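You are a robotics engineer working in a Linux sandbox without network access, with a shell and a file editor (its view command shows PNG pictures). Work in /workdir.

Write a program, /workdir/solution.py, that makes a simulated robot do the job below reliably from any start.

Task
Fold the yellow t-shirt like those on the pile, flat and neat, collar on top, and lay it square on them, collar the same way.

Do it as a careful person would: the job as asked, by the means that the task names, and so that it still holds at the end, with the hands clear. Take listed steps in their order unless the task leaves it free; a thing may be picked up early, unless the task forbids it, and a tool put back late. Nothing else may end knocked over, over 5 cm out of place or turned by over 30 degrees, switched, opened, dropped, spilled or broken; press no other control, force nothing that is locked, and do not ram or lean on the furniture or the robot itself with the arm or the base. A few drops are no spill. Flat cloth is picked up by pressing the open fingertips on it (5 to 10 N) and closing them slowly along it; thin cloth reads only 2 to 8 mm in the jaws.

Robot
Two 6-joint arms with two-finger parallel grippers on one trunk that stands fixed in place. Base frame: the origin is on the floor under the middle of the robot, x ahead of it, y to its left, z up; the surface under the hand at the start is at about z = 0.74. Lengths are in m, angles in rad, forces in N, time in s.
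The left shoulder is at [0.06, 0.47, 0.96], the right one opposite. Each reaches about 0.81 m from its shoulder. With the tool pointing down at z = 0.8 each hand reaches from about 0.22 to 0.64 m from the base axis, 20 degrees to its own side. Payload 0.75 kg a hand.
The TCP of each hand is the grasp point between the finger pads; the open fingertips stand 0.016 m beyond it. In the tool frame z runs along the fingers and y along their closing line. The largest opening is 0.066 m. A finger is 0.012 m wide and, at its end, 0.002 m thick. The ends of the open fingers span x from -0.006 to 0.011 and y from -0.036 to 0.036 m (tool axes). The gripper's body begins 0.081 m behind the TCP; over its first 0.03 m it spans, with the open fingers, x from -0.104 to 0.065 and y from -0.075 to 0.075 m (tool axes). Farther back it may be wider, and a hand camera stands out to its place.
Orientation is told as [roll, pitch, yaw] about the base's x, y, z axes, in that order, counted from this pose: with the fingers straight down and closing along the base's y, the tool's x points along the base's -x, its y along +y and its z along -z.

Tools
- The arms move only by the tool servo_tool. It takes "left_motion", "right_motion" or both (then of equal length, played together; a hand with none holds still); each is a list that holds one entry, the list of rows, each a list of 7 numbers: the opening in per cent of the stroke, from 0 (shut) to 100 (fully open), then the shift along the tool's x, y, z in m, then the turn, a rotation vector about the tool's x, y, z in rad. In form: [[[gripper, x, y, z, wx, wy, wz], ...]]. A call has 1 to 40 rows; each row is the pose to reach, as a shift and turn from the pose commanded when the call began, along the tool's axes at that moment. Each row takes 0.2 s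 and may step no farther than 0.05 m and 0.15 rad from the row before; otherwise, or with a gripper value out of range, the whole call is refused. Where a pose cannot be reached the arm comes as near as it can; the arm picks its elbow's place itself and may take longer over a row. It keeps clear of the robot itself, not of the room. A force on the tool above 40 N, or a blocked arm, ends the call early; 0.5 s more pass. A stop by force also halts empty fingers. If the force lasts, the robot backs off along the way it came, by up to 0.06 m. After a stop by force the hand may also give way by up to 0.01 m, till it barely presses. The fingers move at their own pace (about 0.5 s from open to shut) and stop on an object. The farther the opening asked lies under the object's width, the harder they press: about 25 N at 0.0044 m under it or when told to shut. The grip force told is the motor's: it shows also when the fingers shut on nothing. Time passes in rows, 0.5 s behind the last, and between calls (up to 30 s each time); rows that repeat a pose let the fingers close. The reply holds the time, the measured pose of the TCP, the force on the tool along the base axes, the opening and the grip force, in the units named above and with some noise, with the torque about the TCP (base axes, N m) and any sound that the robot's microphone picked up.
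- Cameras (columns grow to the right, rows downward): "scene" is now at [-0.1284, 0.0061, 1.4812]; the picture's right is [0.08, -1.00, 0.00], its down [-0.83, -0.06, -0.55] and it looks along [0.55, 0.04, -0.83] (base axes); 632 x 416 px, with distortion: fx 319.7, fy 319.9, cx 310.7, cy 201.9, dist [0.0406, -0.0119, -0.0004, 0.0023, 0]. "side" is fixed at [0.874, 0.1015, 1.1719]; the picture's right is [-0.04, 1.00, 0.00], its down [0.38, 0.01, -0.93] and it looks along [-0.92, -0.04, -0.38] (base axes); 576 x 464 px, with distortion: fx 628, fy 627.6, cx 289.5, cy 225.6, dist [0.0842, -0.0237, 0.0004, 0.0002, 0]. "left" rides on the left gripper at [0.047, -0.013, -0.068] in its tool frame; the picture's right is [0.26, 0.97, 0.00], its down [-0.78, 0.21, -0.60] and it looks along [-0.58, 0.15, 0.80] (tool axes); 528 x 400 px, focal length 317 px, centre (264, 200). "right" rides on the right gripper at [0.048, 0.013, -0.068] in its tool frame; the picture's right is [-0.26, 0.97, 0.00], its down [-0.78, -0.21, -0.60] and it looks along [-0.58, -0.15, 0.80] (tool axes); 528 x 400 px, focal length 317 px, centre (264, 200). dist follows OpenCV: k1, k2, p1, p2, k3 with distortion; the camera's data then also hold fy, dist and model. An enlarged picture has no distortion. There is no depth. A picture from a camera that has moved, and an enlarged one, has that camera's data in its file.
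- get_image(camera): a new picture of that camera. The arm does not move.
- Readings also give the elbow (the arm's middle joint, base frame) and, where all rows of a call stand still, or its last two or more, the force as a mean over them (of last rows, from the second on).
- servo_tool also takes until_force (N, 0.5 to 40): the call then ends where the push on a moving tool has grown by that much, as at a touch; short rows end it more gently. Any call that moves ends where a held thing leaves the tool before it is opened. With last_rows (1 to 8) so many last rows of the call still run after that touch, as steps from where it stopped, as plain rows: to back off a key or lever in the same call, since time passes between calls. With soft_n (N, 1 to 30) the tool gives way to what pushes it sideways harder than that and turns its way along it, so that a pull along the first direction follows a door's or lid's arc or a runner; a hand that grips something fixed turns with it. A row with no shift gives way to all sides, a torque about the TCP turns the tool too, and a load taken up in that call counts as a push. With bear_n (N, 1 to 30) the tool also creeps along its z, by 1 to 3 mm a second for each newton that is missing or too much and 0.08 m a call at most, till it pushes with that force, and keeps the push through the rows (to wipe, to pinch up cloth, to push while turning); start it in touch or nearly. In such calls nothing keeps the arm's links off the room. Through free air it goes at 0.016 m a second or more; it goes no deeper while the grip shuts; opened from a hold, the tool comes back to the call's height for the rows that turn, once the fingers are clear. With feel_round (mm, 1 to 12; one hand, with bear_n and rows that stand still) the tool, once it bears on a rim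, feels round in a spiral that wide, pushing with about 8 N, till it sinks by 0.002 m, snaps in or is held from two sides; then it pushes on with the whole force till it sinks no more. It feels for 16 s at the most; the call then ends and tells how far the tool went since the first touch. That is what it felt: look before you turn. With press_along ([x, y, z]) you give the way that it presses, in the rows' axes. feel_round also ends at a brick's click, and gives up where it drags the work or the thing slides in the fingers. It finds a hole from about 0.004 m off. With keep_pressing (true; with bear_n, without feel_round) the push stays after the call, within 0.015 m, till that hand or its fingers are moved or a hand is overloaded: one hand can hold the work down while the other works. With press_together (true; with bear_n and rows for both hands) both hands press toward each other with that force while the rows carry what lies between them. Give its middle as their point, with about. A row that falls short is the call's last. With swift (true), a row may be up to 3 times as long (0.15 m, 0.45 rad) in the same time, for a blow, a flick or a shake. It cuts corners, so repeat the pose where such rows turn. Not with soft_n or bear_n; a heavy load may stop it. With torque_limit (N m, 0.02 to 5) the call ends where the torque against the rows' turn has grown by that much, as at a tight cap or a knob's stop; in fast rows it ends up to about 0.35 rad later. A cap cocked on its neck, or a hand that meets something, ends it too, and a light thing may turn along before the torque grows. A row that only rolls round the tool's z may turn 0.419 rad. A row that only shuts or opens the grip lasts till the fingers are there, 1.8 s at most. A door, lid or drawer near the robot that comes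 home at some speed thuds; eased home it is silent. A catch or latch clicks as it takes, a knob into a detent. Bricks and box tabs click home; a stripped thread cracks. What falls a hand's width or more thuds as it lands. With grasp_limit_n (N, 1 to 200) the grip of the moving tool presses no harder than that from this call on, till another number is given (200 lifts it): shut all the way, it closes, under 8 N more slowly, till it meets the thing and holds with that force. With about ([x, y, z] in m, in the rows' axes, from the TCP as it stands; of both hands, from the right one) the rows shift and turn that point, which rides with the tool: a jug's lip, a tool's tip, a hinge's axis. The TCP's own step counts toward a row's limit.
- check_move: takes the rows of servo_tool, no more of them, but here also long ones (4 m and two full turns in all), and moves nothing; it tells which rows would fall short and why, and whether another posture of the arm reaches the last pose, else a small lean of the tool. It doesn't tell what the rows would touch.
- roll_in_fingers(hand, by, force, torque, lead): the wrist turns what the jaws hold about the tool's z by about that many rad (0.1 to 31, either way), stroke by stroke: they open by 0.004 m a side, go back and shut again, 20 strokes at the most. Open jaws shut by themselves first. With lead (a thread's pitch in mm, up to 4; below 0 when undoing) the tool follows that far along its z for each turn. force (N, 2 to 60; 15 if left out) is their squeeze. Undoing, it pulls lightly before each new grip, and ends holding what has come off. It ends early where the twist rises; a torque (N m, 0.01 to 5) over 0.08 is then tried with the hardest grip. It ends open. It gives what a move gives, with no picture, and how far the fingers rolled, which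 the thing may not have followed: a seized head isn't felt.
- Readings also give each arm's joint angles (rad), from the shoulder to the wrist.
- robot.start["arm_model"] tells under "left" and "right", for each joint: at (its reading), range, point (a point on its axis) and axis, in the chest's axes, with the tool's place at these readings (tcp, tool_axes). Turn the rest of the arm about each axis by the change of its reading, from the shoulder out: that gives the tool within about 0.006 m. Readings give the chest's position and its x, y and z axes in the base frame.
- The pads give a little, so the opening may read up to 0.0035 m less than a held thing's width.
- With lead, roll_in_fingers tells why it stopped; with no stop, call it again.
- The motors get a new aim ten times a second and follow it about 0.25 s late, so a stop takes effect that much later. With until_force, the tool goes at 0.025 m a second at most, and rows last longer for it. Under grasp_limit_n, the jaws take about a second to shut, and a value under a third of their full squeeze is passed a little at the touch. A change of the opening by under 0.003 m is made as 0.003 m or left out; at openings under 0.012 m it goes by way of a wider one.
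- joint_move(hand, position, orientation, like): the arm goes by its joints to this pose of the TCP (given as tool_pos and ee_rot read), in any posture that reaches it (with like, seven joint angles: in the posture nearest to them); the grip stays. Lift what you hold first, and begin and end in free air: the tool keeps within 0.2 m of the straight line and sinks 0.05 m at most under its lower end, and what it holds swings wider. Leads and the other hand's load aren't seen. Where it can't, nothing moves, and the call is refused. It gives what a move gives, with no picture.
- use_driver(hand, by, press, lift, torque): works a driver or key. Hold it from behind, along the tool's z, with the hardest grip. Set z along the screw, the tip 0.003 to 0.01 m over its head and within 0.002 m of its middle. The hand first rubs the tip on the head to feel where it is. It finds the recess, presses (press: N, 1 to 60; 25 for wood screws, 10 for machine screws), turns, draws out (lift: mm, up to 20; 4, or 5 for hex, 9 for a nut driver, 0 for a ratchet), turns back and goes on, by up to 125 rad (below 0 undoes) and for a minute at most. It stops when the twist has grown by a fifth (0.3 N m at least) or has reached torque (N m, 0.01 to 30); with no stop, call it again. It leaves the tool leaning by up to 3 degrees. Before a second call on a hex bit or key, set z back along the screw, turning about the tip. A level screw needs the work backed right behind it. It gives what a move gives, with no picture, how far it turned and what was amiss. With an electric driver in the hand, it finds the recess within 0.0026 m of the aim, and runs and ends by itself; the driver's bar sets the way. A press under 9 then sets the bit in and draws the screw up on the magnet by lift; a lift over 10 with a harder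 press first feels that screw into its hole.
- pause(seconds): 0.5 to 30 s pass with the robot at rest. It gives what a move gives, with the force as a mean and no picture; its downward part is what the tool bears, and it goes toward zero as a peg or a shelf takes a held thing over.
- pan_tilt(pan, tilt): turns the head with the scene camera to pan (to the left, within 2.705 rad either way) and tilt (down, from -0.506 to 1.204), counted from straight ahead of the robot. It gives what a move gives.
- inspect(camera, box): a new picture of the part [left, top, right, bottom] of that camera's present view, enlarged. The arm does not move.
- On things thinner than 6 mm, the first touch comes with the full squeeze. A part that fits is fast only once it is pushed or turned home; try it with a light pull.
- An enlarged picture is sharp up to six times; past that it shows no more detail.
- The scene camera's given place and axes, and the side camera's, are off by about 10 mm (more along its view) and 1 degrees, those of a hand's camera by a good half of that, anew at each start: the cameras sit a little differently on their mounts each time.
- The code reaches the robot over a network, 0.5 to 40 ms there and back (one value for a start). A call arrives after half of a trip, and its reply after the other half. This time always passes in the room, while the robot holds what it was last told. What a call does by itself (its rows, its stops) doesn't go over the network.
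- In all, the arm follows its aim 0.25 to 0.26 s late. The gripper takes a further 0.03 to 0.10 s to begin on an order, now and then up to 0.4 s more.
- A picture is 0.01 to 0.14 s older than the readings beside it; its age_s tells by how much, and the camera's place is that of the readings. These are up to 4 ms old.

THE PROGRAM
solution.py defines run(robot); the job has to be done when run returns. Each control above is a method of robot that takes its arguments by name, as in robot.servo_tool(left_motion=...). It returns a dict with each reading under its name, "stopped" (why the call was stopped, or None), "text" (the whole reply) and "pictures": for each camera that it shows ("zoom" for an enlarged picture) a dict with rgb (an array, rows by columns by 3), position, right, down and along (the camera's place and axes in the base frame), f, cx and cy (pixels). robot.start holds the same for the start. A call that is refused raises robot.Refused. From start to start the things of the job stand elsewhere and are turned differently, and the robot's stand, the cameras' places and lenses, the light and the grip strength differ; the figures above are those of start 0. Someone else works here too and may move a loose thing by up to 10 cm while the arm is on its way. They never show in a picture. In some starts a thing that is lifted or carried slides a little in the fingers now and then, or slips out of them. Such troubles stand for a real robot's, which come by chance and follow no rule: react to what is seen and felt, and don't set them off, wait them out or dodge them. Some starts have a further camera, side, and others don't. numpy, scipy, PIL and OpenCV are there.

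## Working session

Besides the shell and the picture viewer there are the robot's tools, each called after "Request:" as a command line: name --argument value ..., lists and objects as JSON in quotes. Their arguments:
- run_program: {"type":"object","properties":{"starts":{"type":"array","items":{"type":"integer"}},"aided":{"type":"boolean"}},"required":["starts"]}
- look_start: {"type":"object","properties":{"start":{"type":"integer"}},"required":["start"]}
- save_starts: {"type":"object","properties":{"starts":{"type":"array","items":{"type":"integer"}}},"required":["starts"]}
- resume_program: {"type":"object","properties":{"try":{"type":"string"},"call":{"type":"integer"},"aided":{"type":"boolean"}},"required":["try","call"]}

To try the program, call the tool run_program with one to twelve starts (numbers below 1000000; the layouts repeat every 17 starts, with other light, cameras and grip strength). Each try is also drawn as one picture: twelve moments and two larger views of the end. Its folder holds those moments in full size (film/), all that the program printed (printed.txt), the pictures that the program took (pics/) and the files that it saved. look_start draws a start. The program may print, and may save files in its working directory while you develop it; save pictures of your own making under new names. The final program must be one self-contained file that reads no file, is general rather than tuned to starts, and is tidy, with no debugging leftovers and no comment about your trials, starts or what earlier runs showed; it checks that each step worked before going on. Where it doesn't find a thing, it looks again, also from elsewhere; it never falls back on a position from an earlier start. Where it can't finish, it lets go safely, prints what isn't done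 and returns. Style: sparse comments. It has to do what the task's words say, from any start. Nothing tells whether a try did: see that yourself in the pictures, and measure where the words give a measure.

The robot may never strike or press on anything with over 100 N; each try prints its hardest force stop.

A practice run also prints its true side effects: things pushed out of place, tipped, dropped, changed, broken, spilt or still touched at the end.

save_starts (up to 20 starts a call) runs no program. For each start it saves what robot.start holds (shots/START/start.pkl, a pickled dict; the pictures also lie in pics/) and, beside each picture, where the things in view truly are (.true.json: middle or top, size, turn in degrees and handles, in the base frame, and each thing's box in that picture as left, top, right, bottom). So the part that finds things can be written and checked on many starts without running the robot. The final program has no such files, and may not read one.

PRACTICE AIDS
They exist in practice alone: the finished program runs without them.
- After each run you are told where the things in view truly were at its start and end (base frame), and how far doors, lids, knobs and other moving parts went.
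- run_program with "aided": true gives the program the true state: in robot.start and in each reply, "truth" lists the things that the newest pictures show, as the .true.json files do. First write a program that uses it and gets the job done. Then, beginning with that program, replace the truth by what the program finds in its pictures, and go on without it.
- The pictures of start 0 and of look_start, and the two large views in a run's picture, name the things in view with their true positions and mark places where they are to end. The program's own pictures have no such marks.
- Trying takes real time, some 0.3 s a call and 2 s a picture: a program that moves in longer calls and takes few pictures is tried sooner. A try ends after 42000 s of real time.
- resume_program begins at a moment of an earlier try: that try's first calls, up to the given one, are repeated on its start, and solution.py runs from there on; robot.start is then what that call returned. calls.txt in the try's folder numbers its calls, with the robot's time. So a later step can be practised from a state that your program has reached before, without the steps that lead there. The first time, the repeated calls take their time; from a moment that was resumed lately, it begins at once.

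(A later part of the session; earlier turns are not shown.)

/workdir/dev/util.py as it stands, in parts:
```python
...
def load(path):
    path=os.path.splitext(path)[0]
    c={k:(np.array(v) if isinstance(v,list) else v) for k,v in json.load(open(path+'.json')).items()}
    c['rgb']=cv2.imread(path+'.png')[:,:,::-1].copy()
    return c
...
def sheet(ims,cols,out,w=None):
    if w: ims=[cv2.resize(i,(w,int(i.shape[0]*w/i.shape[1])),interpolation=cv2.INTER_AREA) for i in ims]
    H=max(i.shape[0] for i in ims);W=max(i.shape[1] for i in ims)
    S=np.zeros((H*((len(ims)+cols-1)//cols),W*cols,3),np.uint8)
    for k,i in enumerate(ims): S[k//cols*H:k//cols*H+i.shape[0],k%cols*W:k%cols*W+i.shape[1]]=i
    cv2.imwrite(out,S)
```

View /workdir/dev/s.png

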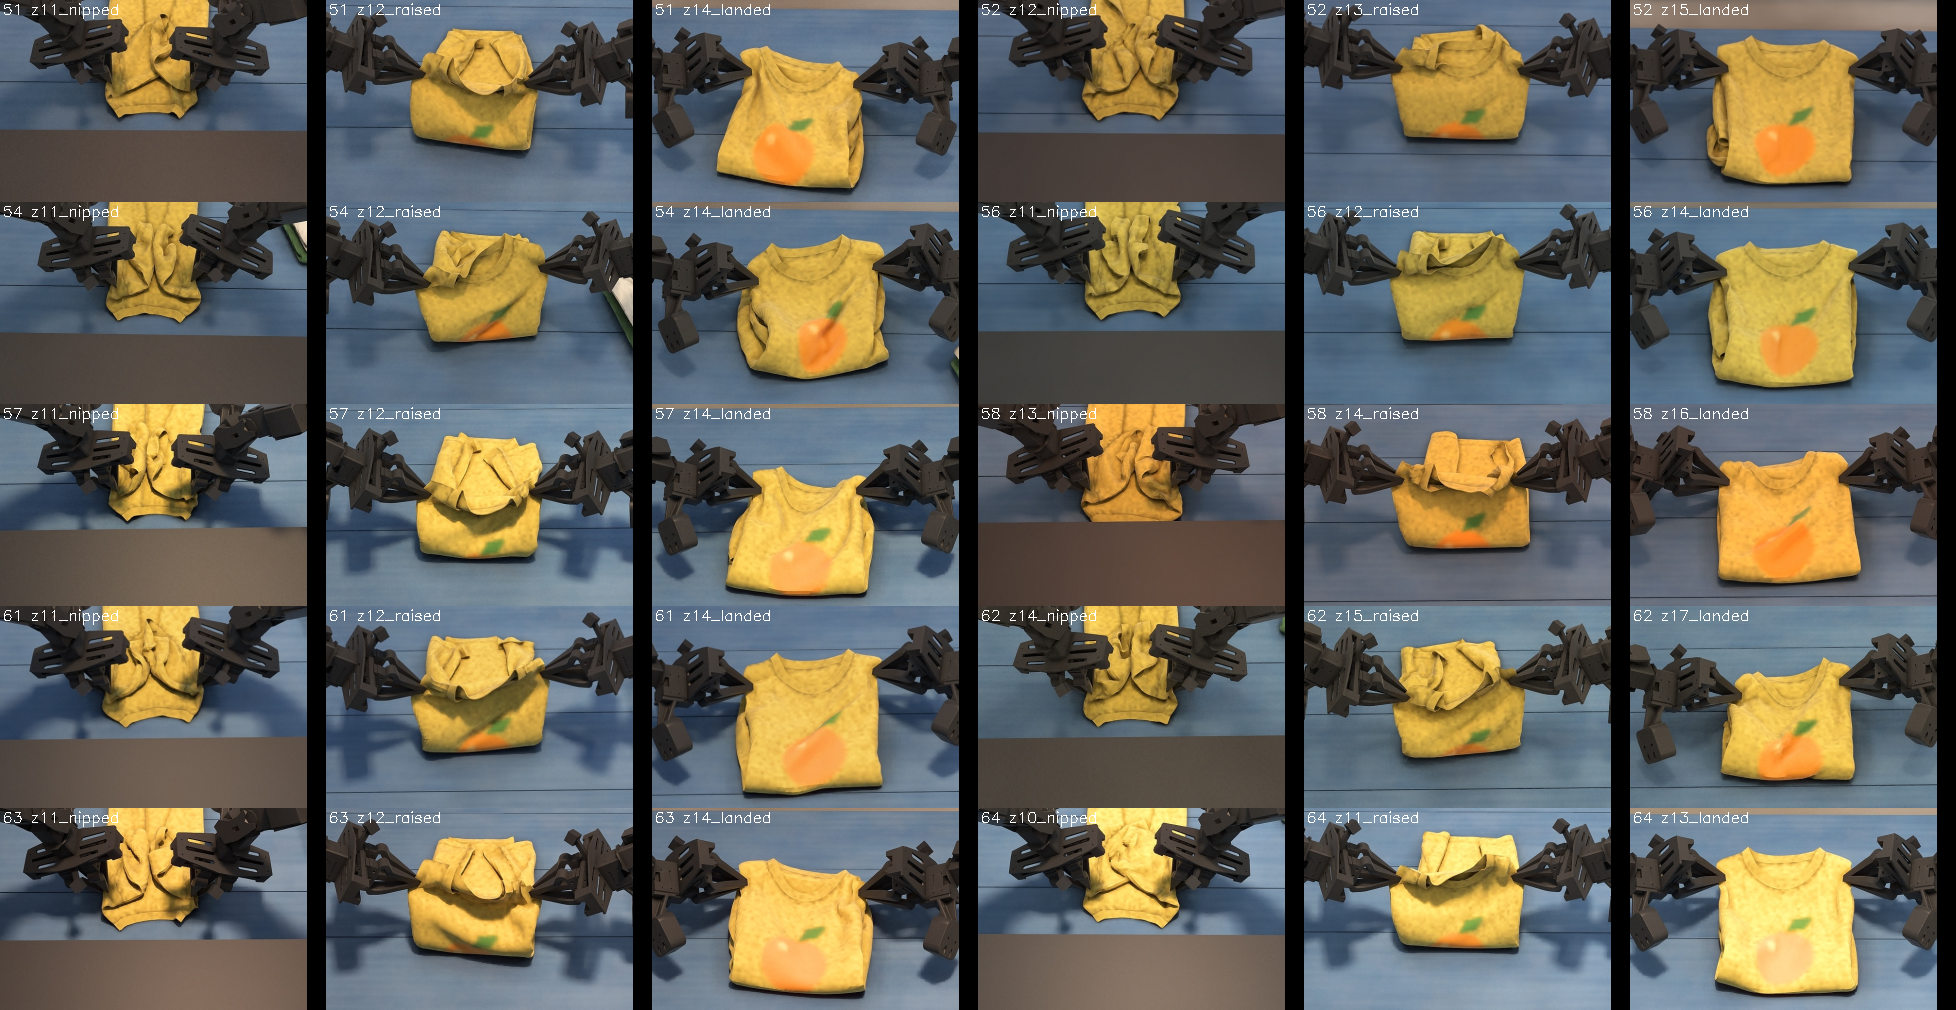

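```bash
cd /workdir/dev; cat planb.py | head -95; ls ../runs/01[567]_start43 | tr '\n' ' '
```

```text
def edge_poses(job, xy, z, yaw, span, tilt, roll, skew):
    return {h: job.place(h, xy + SIDE[h] * span / 2 * way(yaw + np.pi / 2), z, edge_tool(h, yaw + skew * SIDE[h], tilt, roll * SIDE[h])) for h in HANDS}


def side_edges(view, frame, station):
    return {h: frame(A(station, -SIDE[h] * reach_out(view, frame, h, station - 0.01, station + 0.01))) for h in HANDS}


def close(job, tag, hands=HANDS):
    N[0] += 1
    mid = np.mean([job.arms.pos(h) for h in hands], 0)
    cam = job.eyes.zoom([mid + A(0.12, 0.2, 0.03), mid + A(-0.16, -0.18, -0.06)], 4)
    cv2.imwrite('z%02d_%s.jpg' % (N[0], tag), cam['rgb'][:, :, ::-1])


def fold_half(self, view, frame, nip=(0.04, 0.42, 0.008), high=0.1, over=0.045, taut=-0.012, down=0.055):
    u, v = frame.local(view.edge).T
    back, yaw = -way(frame.angle), wrap(frame.angle + np.pi)
    collar = u[abs(v) < 0.075].max()
    station = min(collar - down, frame.local(A(0.275, frame.origin[1]))[0])
    edges = side_edges(view, frame, station)
    self.nip({h: (edges[h], way(yaw - SIDE[h] * np.pi / 2), TABLE) for h in HANDS}, *nip)
    close(self, 'nipped')
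    mid, span = (edges['left'] + edges['right']) / 2, np.linalg.norm(edges['left'] - edges['right']) + taut
    def leg(xy, z, t, less=0.0):
        return {**edge_poses(self, xy, TABLE + z, yaw, span - less, 0.9 + 0.1 * t, 2.75 * t, 0.15 * t), 'spin': 0.25}
    self.carry([leg(mid + x * back, z, t, less) for x, z, t, less in ((0.02, 0.055, 0.12, 0.012), (0.08, 0.9 * high, 0.4, 0), (0.17, high, 0.65, 0))], step=0.04, swift=True)
    close(self, 'raised')
    u, v = frame.local(self.look('raised').edge).T
    end = np.median(u[(abs(v) < 0.05) & (u < u.min() + 0.04)])
    rim = v[u < end + 0.05]
    goal = frame(A(end - over + collar - station, (rim.min() + rim.max()) / 4))
    log('hem end', round(end, 3), 'goal', goal.round(3), 'from', mid.round(3), 'span', round(span, 3))
    self.carry([leg(mid + x * (goal - mid), z, t) for x, z, t in ((0.75, 0.85 * high, 0.87), (0.97, 0.055, 1.0))] + [{**leg(goal, 0.026, 1.0), 'step': 0.025}], step=0.035, swift=True)
    self.look('landed', TABLE + 0.02)
    close(self, 'landed')
    self.unclasp(0.036)


def staging(pile):
    """How far from the robot the folded shirt best lies to be drawn onto the pile."""
    return min(np.arange(0.36, 0.62, 0.02), key=lambda x: tow_path(Frame(A(x, 0), 0), A(-0.01, 0.015 - FOLDED[1] / 2), pile.frame)[0])


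def draw_near(self, view, frame, size, x):
    u, v = frame.local(view.edge).T
    inward = way(frame.angle)
    self.nip({'right': (frame(A(u[abs(v) < 0.01].min(), 0)), inward, TABLE)}, 0.048, 0.5, 0.014)
    start, R = self.tip('right'), tool(self.yaw['right'], 0.6 * inward)
    self.carry({'right': self.place('right', start - 0.05 * inward, TABLE + 0.08, R)}, step=0.03)
    close(self, 'foldup', ('right',))
    self.carry([{'right': self.place('right', start - d * inward, TABLE + z, R)} for d, z in ((0.11, 0.03), (frame.origin[0] - x, 0.022))], step=0.03)
    close(self, 'near', ('right',))
    self.unclasp(0.04)


def tow(self, view, frame, size, goal, height=0.036, tilt=0.9, station=-0.01, nip=(0.056, 0.45, 0.014)):
    edge = A(station, -reach_out(view, frame, 'left', station - 0.008, station + 0.008))
    self.nip({'right': (frame(edge), way(frame.angle + np.pi / 2), TABLE)}, *nip)
    hold = edge + A(0, 0.015)
    cost, frames = tow_path(frame, hold, goal)
    log('tow', hold.round(3), 'cost', round(cost, 2), 'to', round(np.degrees(frames[-1].angle)), 'want', round(np.degrees(goal.angle)), 'tip', frame.local(self.tip('right')).round(3))
    yaw = self.yaw['right'] - frame.angle
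    def pose(f, z):
        return f(hold), z, tool(yaw + f.angle, tilt * way(f.angle + np.pi / 2))
    legs = []
    for f in frames[2::2]:
        gone, left = np.linalg.norm(f(hold) - frame(hold)), np.linalg.norm(f(hold) - goal(hold))
        top = PILE_TOP + 0.036 + (height - 0.036) * np.clip(left / 0.1 - 0.3, 0, 1)
        legs.append({'right': self.place('right', *pose(f, min(top, TABLE + 0.035 + 0.8 * gone)))})
    for part in legs[:3], legs[3:5], legs[5:7]:
        self.carry(list(part), step=0.03)
        close(self, 'towing', ('right',))
    self.carry(legs[7:], step=0.025)
    self.set_down({'right': pose(frames[-1], PILE_TOP + 0.028)})
    close(self, 'there', ('right',))
    self.unclasp()


def resumed(robot, fix):
    job = Job.__new__(Job)
    job.robot, job.arms, job.yaw, job.held = robot, Arms(robot), {h: 0.0 for h in HANDS}, ()
    job.eyes = Eyes(robot)
    job.eyes.fix = np.array(fix)
    job.eyes.find_table()
    job.pile = job.eyes.pile(0.775)
    return job


FIX43 = [-0.00734, -0.0043, 0.0181, 0.001137, -0.009238, 0.004275, 0.000508, -0.00204, -0.00011, 0.002544]
../runs/015_start43: calls.txt film film.png log.txt pics printed.txt solution.py v01_sides.json v01_sides_raw.png v02_failed.jpg  ../runs/016_start43: calls.txt film film.png h03_nipped_right.jpg h07_nipped_right.jpg h11_nipped_right.jpg h15_nipped_right.jpg h19_nipped_right.jpg log.txt pics printed.txt solution.py v01_sides.json v01_sides_raw.png v05_sides.json v05_sides_raw.png v09_sides.json v09_sides_raw.png v13_sides.json v13_sides_raw.png v17_sides.json v17_sides_raw.png v21_sides.json v21_sides_raw.png z02_nipped.jpg z04_taut.jpg z06_nipped.jpg z08_taut.jpg z10_nipped.jpg z12_taut.jpg z14_nipped.jpg z16_taut.jpg z18_nipped.jpg z20_taut.jpg  ../runs/017_start43: calls.txt film film.png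 log.txt pics printed.txt solution.py v01_sides.json v01_sides_raw.png v04_raised.json v04_raised_raw.png v05_landed.json v05_landed_raw.png v07_bundle.json v07_bundle_raw.png v08_bundle.jpg v11_bundle.json v11_bundle_raw.png v12_bundle.jpg v17_bundle.json v17_bundle_raw.png v18_bundle.jpg z02_nipped.jpg z03_raised.jpg z06_landed.jpg z09_foldup.jpg z10_near.jpg z13_towing.jpg z14_towing.jpg z15_towing.jpg z16_there.jpg 
```

```bash
cd /workdir/dev; grep -n -A48 "def fold_half" job_014.py | cut -c1-220 | head -90; python3 big.py 014 'landed[A-Z]' 12 160
```

```text
239:    def fold_half(self, view, frame):
240-        """Takes the strip by its shoulders and lays them on the hem."""
241-        u, v = frame.local(view.edge).T
242-        back, yaw = -way(frame.angle), wrap(frame.angle + np.pi)
243-        collar = u[abs(v) < 0.075].max()
244-        station = min(collar - V('station'), frame.local(A(0.275, frame.origin[1]))[0])
245-        inward = {h: way(yaw - SIDE[h] * np.pi / 2) for h in HANDS}
246-        edges = {h: frame(A(station, -SIDE[h] * reach_out(view, frame, h, station - 0.01, station + 0.01))) for h in HANDS}
247-        self.nip({h: (edges[h], inward[h], TABLE) for h in HANDS}, 0.042, 0.65, 0.014)
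248-        mid, width = (edges['left'] + edges['right']) / 2, np.linalg.norm(edges['left'] - edges['right'])
249-
250-        def poses(xy, z, t, span):
251-            return {h: self.place(h, xy - span / 2 * inward[h], TABLE + z,
252-                                  edge_tool(h, yaw + 0.15 * SIDE[h] * t, 0.9 + 0.1 * t + 0.3 * np.sin(np.pi * t), 2.75 * SIDE[h] * t)) for h in HANDS}
253-        span = width + V('taut')
254-        self.carry([{**poses(mid + x * back, z, t, span - less), 'spin': 0.25}
255-                    for x, z, t, less in ((0.025, 0.07, 0.1, 0.02), (0.07, 0.13, 0.25, 0.008), (0.13, 0.175, 0.42, 0))], step=0.04, swift=True)
256-        shot(self, 'raised')  #D
257-        u, v = frame.local(self.look('raised').edge).T
258-        end = np.median(u[(abs(v) < 0.05) & (u < u.min() + 0.04)])
259-        rim = v[u < end + 0.05]
260-        goal = frame(A(end - V('over') + collar - station, (rim.min() + rim.max()) / 4))
261-        log('hem end', round(end, 3), frame(A(end, 0)).round(3), 'goal', goal.round(3), 'from', mid.round(3), 'collar', round(collar, 3), 'station', round(station, 3), 'width', round(width, 3))  #D
262-        order = V('paths')
263-        for k, name in enumerate(order + 'GNG'):
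264-            step, path = LANDINGS[name]
265-            self.carry([{**poses(mid + x * (goal - mid), z, t, span - less), 'spin': 0.25 if step < 0.05 else 0.42} for x, z, t, less in path] +
266-                       [{**poses(goal + 0.003 * back, 0.026, 1.0, span), 'step': 0.025}], step=step, swift=True)
267-            view = self.look('landed' + name, TABLE + 0.02)
268-            bulge = [self.bulge(view, Frame(goal, frame.angle), h) for h in HANDS]
269-            log('landing', name, np.round(bulge, 3), 'got', round(np.linalg.norm(self.tip('left') - self.tip('right')), 3), 'off', frame.local((self.tip('left') + self.tip('right')) / 2).round(3) - frame.local(goal).
270-            if k >= len(order) - 1 and max(bulge) < 0.012 or k == len(order) + 2:
271-                break
272-            self.carry([{**poses(mid + x * (goal - mid), z, t, span), 'spin': 0.3} for x, z, t in ((0.88, 0.07, 0.85), (0.62, 0.14, 0.62), (0.36, 0.172, 0.42))] +
273-                       [{'rows': 2}], step=0.05, swift=True)
274-        shot(self, 'landed')  #D
275-        self.unclasp(0.036)
276-
277-    def bulge(self, view, frame, h):
278-        """How far anything stands out of the side of the folded shirt, whose hold is at the frame's origin."""
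279-        u = np.arange(0.01, 0.16, 0.01)
280-        reach = np.array([reach_out(view, frame, h, k - 0.005, k + 0.005) for k in u])
281-        return (reach - np.interp(u, u[[0, -1]], reach[[0, -1]])).max()
282-
283-    def pat(self, frame, size):
284-        for h in HANDS:
285-            xy = frame(A(0.022 - size[0] / 2, SIDE[h] * (size[1] / 2 - 0.035)))
286-            self.touch_down({h: pinch_pose(h, xy - self.eyes.offset(h), frame.angle, TABLE + 0.008)[:2]}, 0.04, 8, 0.06)
287-            self.park(60)
```

View /workdir/dev/s.png

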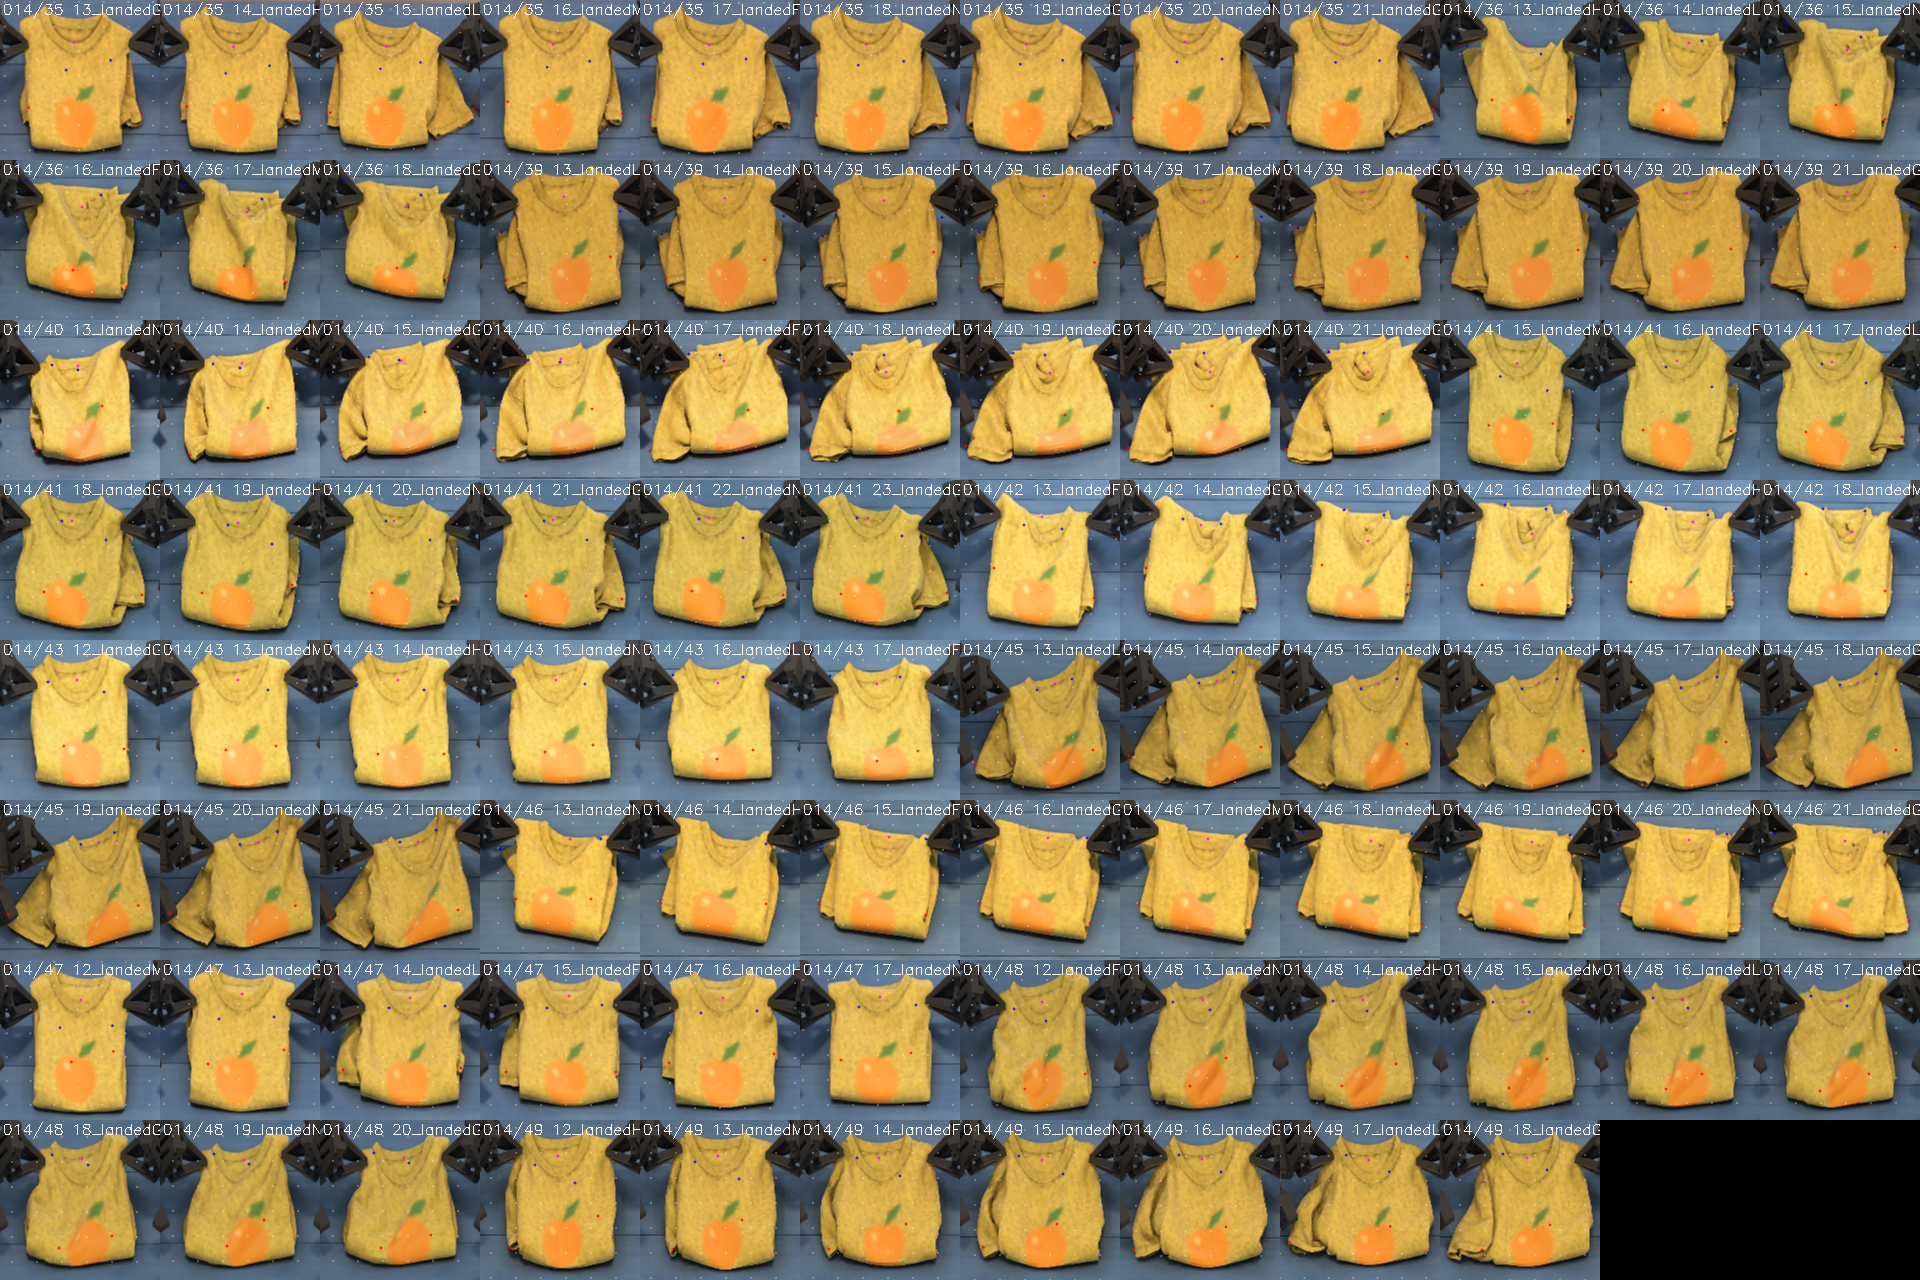

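```bash
cd /workdir/dev; for k in 52 57 54; do grep -B8 -A3 "PUSH STOP" ../runs/020_start$k/log.txt | head -13 | cut -c1-170; done; grep -A2 -B6 "PARK STOP" ../runs/020_start54/log.txt | cut -c1-200; grep -A2 "PARK STOP" ../runs/020_start57/log.txt; grep -n "" ../runs/020_start52/calls.txt | sed -n '150,156p' | cut -c1-200; python3 - <<'EOF'
from util import *
sheet([cv2.imread(f) for f in ['../runs/020_start52/z18_pushed.jpg','../runs/020_start57/z18_pushed.jpg']+sorted(glob.glob('../runs/020_start62/z*pushed.jpg'))[2:4]+sorted(glob.glob('../runs/020_start52/z*pushed.jpg'))[2:4]],3,'s.png',600)
EOF
```

```text
pile at [ 0.411 -0.453] 32 goal [0.34  0.006] 0
   push right side 90.0 aside 0.028 slip -0.15 to (0.345-0.131j) 4.0 cost 0.016 0.011 [0.33 0.33 0.33 0.33 0.33 0.33 0.33 0.33]
pushing t=139.9 real=3698  
     r [0.4578, -0.5737, 0.7604] err [ 1  5 -2] rerr 0.02 F [-2.5, 0.5, 2.2] w 0.0658 0.1
   tips z 0.7454
pushing t=142.0 real=3710  
     r [0.3826, -0.4446, 0.7632] err [ 0  4 -5] rerr 0.02 F [4.8, -1.1, -4.4] w 0.0658 0.0
   tips z 0.7482
PUSH STOP t=144.2 real=3724 stopped in row 9 (right hand): the force on the tool passed its limit at 40 N (the readings are from after the stop); the commanded pose is no
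     l [0.2961, 0.4172, 1.0791] err [ 6 -3 -1] rerr 0.01 F [-1.1, 1.2, -0.8] w 0.0391 0.0
     r [0.3411, -0.3062, 0.7722] err [0 0 0] rerr 0.00 F [-0.6, 0.2, 0.2] w 0.0658 0.1
   pile size [0.222 0.184] 1708
pile at [ 0.306 -0.327] 4 goal [0.33  0.036] -5
   push right side 90.0 aside 0.016 slip -0.12 to (0.321-0.147j) -1.0 cost 0.012 0.012 [0.33 0.33 0.33 0.33 0.33 0.33 0.33 0.33]
pushing t=134.4 real=3451  
     r [0.3019, -0.4585, 0.7637] err [4 2 2] rerr 0.02 F [0.7, -0.9, 2.2] w 0.0659 0.0
   tips z 0.7486
pushing t=136.2 real=3460  
     r [0.2922, -0.3613, 0.7648] err [-3  3 -1] rerr 0.02 F [-1.1, -2.7, -0.6] w 0.0659 0.0
   tips z 0.7497
PUSH STOP t=137.7 real=3470 stopped in row 6 (right hand): the force on the tool passed its limit at 40 N (the readings are from after the stop); the commanded pose is no
     l [0.29, 0.4206, 1.0743] err [ 0  1 -6] rerr 0.02 F [-2.0, 0.9, -1.2] w 0.0393 0.1
     r [0.3002, -0.2995, 0.7711] err [0 0 0] rerr 0.00 F [2.8, 1.6, -1.3] w 0.0659 0.1
   pile size [0.206 0.185] 1255
--
pile at [ 0.345 -0.046] -6 goal [ 0.473 -0.322] 14
   push left side -90.0 aside -0.042 slip 0.34 to (0.426-0.251j) 12.0 cost 0.014 0.012 [0.33 0.33 0.33 0.33 0.33 0.33 0.45 0.7 ]
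pushing t=212.3 real=4469  
     l [0.3167, 0.0895, 0.768] err [0 0 6] rerr 0.01 F [1.2, -0.6, 2.2] w 0.0658 0.0
   tips z 0.7529
pushing t=214.1 real=4522  
     l [0.3257, -0.0163, 0.7641] err [3 4 0] rerr 0.00 F [-4.5, 6.6, 1.6] w 0.0658 0.1
   tips z 0.7489
PUSH STOP t=216.0 real=4590 stopped in row 7 (left hand): the force on the tool passed its limit at 40 N (the readings are from after the stop); the commanded pose is now
     l [0.354, -0.1233, 0.7602] err [0 0 0] rerr 0.00 F [3.3, -4.7, -0.4] w 0.0655 0.0
     r [0.2902, -0.502, 1.0938] err [ 0 -2 14] rerr 0.01 F [0.2, 0.7, 0.3] w 0.0397 0.0
     truth [[0.447, -0.175, 0.79], [0.462, -0.257, 0.794], [0.344, -0.322, 0.797], [0.332, -0.159, 0.8]] neck [0.486, -0.239, 0.786] open 0.29 top 0.827 [([0.373, -0.234]
pushing t=150.8 real=3349  
     r [0.3202, -0.159, 0.7677] err [6 5 6] rerr 0.01 F [1.2, 1.9, 2.7] w 0.0661 0.1
   tips z 0.7526
pushing t=152.3 real=3357  
     r [0.3489, -0.0746, 0.766] err [ 0 -4  3] rerr 0.01 F [-5.3, -6.0, 2.6] w 0.0661 0.0
   tips z 0.7509
PARK STOP t=155.2 real=3367  
     l [0.2861, 0.4228, 1.0779] err [-4  3 -2] rerr 0.01 F [1.9, -0.9, 1.1] w 0.0394 0.1
     r [0.287, -0.4997, 1.0624] err [ -3   0 -18] rerr 0.02 F [-2.1, -0.8, -2.5] w 0.0397 0.0
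PARK STOP t=185.4 real=4438  
     l [0.2788, 0.42, 1.0691] err [-11   0 -11] rerr 0.03 F [0.8, 1.0, -3.6] w 0.0393 0.1
     r [0.2847, -0.5008, 1.0804] err [-5 -1  0] rerr 0.01 F [-0.5, -0.3, 0.8] w 0.0403 0.1
150:150 151.9 s servo_tool
151:151 153.6 s servo_tool
152:152 153.6 s inspect
153:153 154.9 s servo_tool
154:154 156.5 s servo_tool
155:155 156.5 s get_image
156:156 156.6 s inspect
```

View /workdir/dev/s.png

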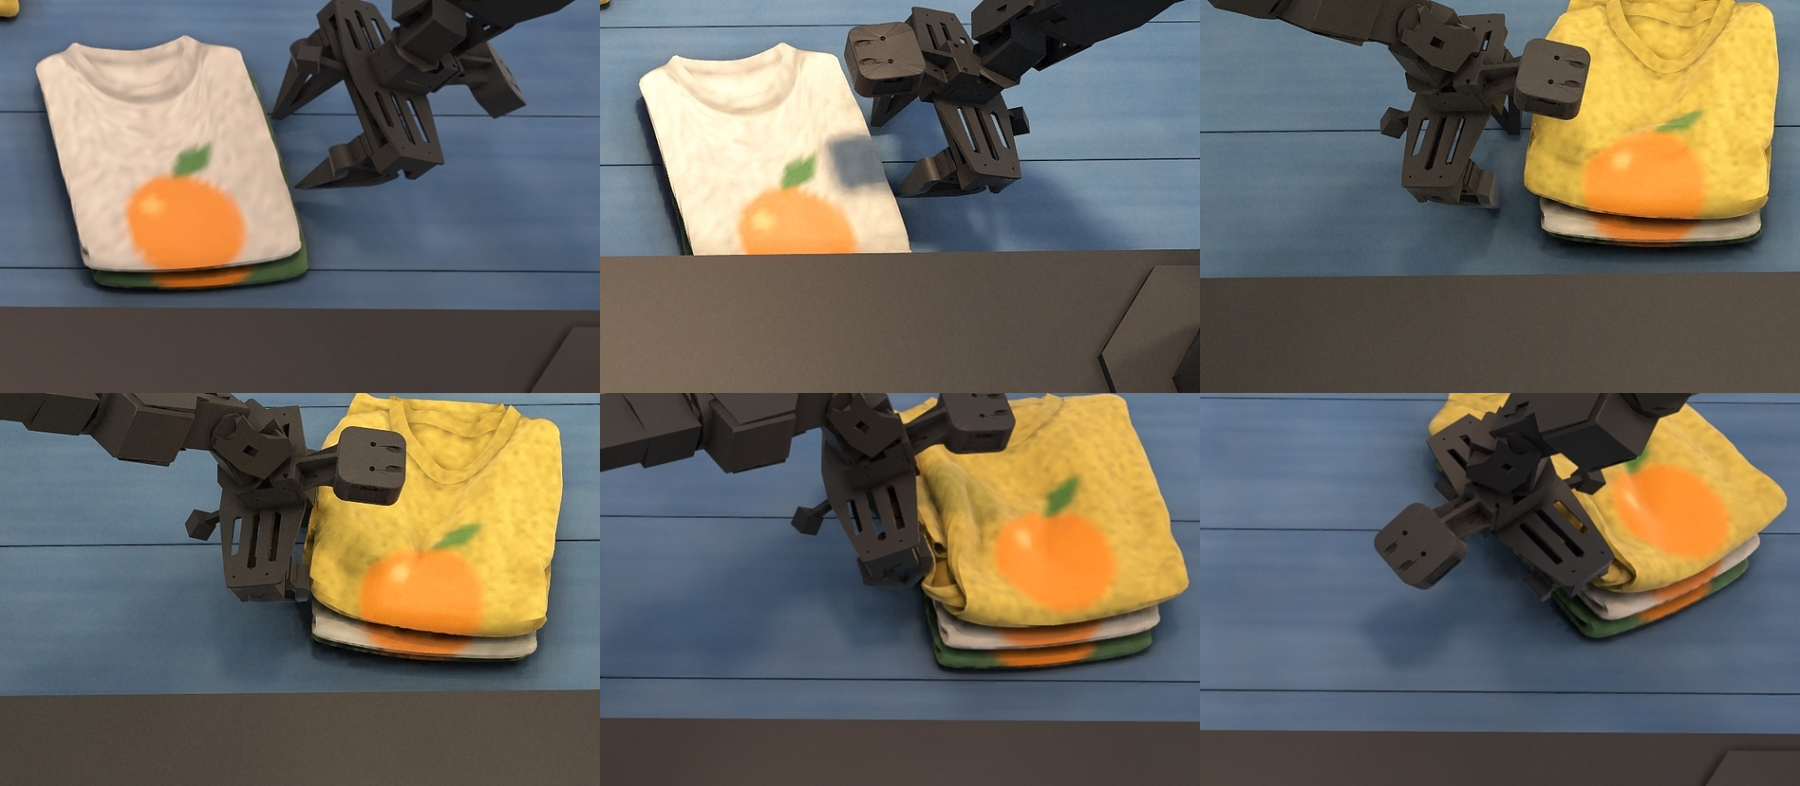

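Request:
save_starts --starts '[1000,1001,1002,1003,1004,1005,1006,1007,1008,1009,1010,1011,1012,1013,1014,1015,1016,1017,1018,1019]'

```text
shots/1000: start.pkl, pics/000_scene.true.json, pics/000_right.true.json, pics/000_left.true.json, pics/000_side.true.json
shots/1001: start.pkl, pics/000_scene.true.json, pics/000_right.true.json, pics/000_left.true.json, pics/000_side.true.json
shots/1002: start.pkl, pics/000_scene.true.json, pics/000_right.true.json, pics/000_left.true.json, pics/000_side.true.json
shots/1003: start.pkl, pics/000_scene.true.json, pics/000_right.true.json, pics/000_left.true.json, pics/000_side.true.json
shots/1004: start.pkl, pics/000_scene.true.json, pics/000_right.true.json, pics/000_left.true.json, pics/000_side.true.json
shots/1005: start.pkl, pics/000_scene.true.json, pics/000_right.true.json, pics/000_left.true.json, pics/000_side.true.json
shots/1006: start.pkl, pics/000_scene.true.json, pics/000_right.true.json, pics/000_left.true.json, pics/000_side.true.json
shots/1007: start.pkl, pics/000_scene.true.json, pics/000_right.true.json, pics/000_left.true.json, pics/000_side.true.json
shots/1008: start.pkl, pics/000_scene.true.json, pics/000_right.true.json, pics/000_left.true.json, pics/000_side.true.json
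shots/1009: start.pkl, pics/000_scene.true.json, pics/000_right.true.json, pics/000_left.true.json, pics/000_side.true.json
shots/1010: start.pkl, pics/000_scene.true.json, pics/000_right.true.json, pics/000_left.true.json, pics/000_side.true.json
shots/1011: start.pkl, pics/000_scene.true.json, pics/000_right.true.json, pics/000_left.true.json, pics/000_side.true.json
shots/1012: start.pkl, pics/000_scene.true.json, pics/000_right.true.json, pics/000_left.true.json, pics/000_side.true.json
shots/1013: start.pkl, pics/000_scene.true.json, pics/000_right.true.json, pics/000_left.true.json, pics/000_side.true.json
shots/1014: start.pkl, pics/000_scene.true.json, pics/000_right.true.json, pics/000_left.true.json, pics/000_side.true.json
shots/1015: start.pkl, pics/000_scene.true.json, pics/000_right.true.json, pics/000_left.true.json, pics/000_side.true.json
shots/1016: start.pkl, pics/000_scene.true.json, pics/000_right.true.json, pics/000_left.true.json, pics/000_side.true.json
shots/1017: start.pkl, pics/000_scene.true.json, pics/000_right.true.json, pics/000_left.true.json, pics/000_side.true.json
shots/1018: start.pkl, pics/000_scene.true.json, pics/000_right.true.json, pics/000_left.true.json, pics/000_side.true.json
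shots/1019: start.pkl, pics/000_scene.true.json, pics/000_right.true.json, pics/000_left.true.json, pics/000_side.true.json
```

Request:
save_starts --starts '[1020,1021,1022,1023,1024,1025,1026,1027,1028,1029,1030,1031,1032,1033,1034,1035,1036,1037,1038,1039]'

```text
shots/1020: start.pkl, pics/000_scene.true.json, pics/000_right.true.json, pics/000_left.true.json, pics/000_side.true.json
shots/1021: start.pkl, pics/000_scene.true.json, pics/000_right.true.json, pics/000_left.true.json, pics/000_side.true.json
shots/1022: start.pkl, pics/000_scene.true.json, pics/000_right.true.json, pics/000_left.true.json, pics/000_side.true.json
shots/1023: start.pkl, pics/000_scene.true.json, pics/000_right.true.json, pics/000_left.true.json, pics/000_side.true.json
shots/1024: start.pkl, pics/000_scene.true.json, pics/000_right.true.json, pics/000_left.true.json, pics/000_side.true.json
shots/1025: start.pkl, pics/000_scene.true.json, pics/000_right.true.json, pics/000_left.true.json, pics/000_side.true.json
shots/1026: start.pkl, pics/000_scene.true.json, pics/000_right.true.json, pics/000_left.true.json, pics/000_side.true.json
shots/1027: start.pkl, pics/000_scene.true.json, pics/000_right.true.json, pics/000_left.true.json, pics/000_side.true.json
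shots/1028: start.pkl, pics/000_scene.true.json, pics/000_right.true.json, pics/000_left.true.json, pics/000_side.true.json
shots/1029: start.pkl, pics/000_scene.true.json, pics/000_right.true.json, pics/000_left.true.json, pics/000_side.true.json
shots/1030: start.pkl, pics/000_scene.true.json, pics/000_right.true.json, pics/000_left.true.json, pics/000_side.true.json
shots/1031: start.pkl, pics/000_scene.true.json, pics/000_right.true.json, pics/000_left.true.json, pics/000_side.true.json
shots/1032: start.pkl, pics/000_scene.true.json, pics/000_right.true.json, pics/000_left.true.json, pics/000_side.true.json
shots/1033: start.pkl, pics/000_scene.true.json, pics/000_right.true.json, pics/000_left.true.json, pics/000_side.true.json
shots/1034: start.pkl, pics/000_scene.true.json, pics/000_right.true.json, pics/000_left.true.json, pics/000_side.true.json
shots/1035: start.pkl, pics/000_scene.true.json, pics/000_right.true.json, pics/000_left.true.json, pics/000_side.true.json
shots/1036: start.pkl, pics/000_scene.true.json, pics/000_right.true.json, pics/000_left.true.json, pics/000_side.true.json
shots/1037: start.pkl, pics/000_scene.true.json, pics/000_right.true.json, pics/000_left.true.json, pics/000_side.true.json
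shots/1038: start.pkl, pics/000_scene.true.json, pics/000_right.true.json, pics/000_left.true.json, pics/000_side.true.json
shots/1039: start.pkl, pics/000_scene.true.json, pics/000_right.true.json, pics/000_left.true.json, pics/000_side.true.json
```

Request:
save_starts --starts '[1040,1041,1042,1043,1044,1045,1046,1047,1048,1049,1050,1051,1052,1053,1054,1055,1056,1057,1058,1059]'

```text
shots/1040: start.pkl, pics/000_scene.true.json, pics/000_right.true.json, pics/000_left.true.json, pics/000_side.true.json
shots/1041: start.pkl, pics/000_scene.true.json, pics/000_right.true.json, pics/000_left.true.json, pics/000_side.true.json
shots/1042: start.pkl, pics/000_scene.true.json, pics/000_right.true.json, pics/000_left.true.json, pics/000_side.true.json
shots/1043: start.pkl, pics/000_scene.true.json, pics/000_right.true.json, pics/000_left.true.json, pics/000_side.true.json
shots/1044: start.pkl, pics/000_scene.true.json, pics/000_right.true.json, pics/000_left.true.json, pics/000_side.true.json
shots/1045: start.pkl, pics/000_scene.true.json, pics/000_right.true.json, pics/000_left.true.json, pics/000_side.true.json
shots/1046: start.pkl, pics/000_scene.true.json, pics/000_right.true.json, pics/000_left.true.json, pics/000_side.true.json
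shots/1047: start.pkl, pics/000_scene.true.json, pics/000_right.true.json, pics/000_left.true.json, pics/000_side.true.json
shots/1048: start.pkl, pics/000_scene.true.json, pics/000_right.true.json, pics/000_left.true.json, pics/000_side.true.json
shots/1049: start.pkl, pics/000_scene.true.json, pics/000_right.true.json, pics/000_left.true.json, pics/000_side.true.json
shots/1050: start.pkl, pics/000_scene.true.json, pics/000_right.true.json, pics/000_left.true.json, pics/000_side.true.json
shots/1051: start.pkl, pics/000_scene.true.json, pics/000_right.true.json, pics/000_left.true.json, pics/000_side.true.json
shots/1052: start.pkl, pics/000_scene.true.json, pics/000_right.true.json, pics/000_left.true.json, pics/000_side.true.json
shots/1053: start.pkl, pics/000_scene.true.json, pics/000_right.true.json, pics/000_left.true.json, pics/000_side.true.json
shots/1054: start.pkl, pics/000_scene.true.json, pics/000_right.true.json, pics/000_left.true.json, pics/000_side.true.json
shots/1055: start.pkl, pics/000_scene.true.json, pics/000_right.true.json, pics/000_left.true.json, pics/000_side.true.json
shots/1056: start.pkl, pics/000_scene.true.json, pics/000_right.true.json, pics/000_left.true.json, pics/000_side.true.json
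shots/1057: start.pkl, pics/000_scene.true.json, pics/000_right.true.json, pics/000_left.true.json, pics/000_side.true.json
shots/1058: start.pkl, pics/000_scene.true.json, pics/000_right.true.json, pics/000_left.true.json, pics/000_side.true.json
shots/1059: start.pkl, pics/000_scene.true.json, pics/000_right.true.json, pics/000_left.true.json, pics/000_side.true.json
```

```bash
cd /workdir/dev; python3 - <<'EOF'
from util import *
ims=[]
for k in range(1000,1060):
    im=cv2.imread(f'../shots/{k}/pics/000_scene.png'); h,w=im.shape[:2]
    im=cv2.resize(im[:int(h*0.62),int(w*0.15):int(w*0.9)],(240,135),interpolation=cv2.INTER_AREA); cv2.putText(im,str(k),(2,12),0,.4,(255,255,255)); ims.append(im)
sheet(ims,8,'s.png')
EOF
python3 -c "
import pickle
s=pickle.load(open('/workdir/shots/1000/start.pkl','rb'))
for j in s['arm_model']['right']['joints'] if 'joints' in s['arm_model']['right'] else s['arm_model']['right']: print(j)
"
```

```text
at
range
point
axis
slides
tcp
tool_axes
```

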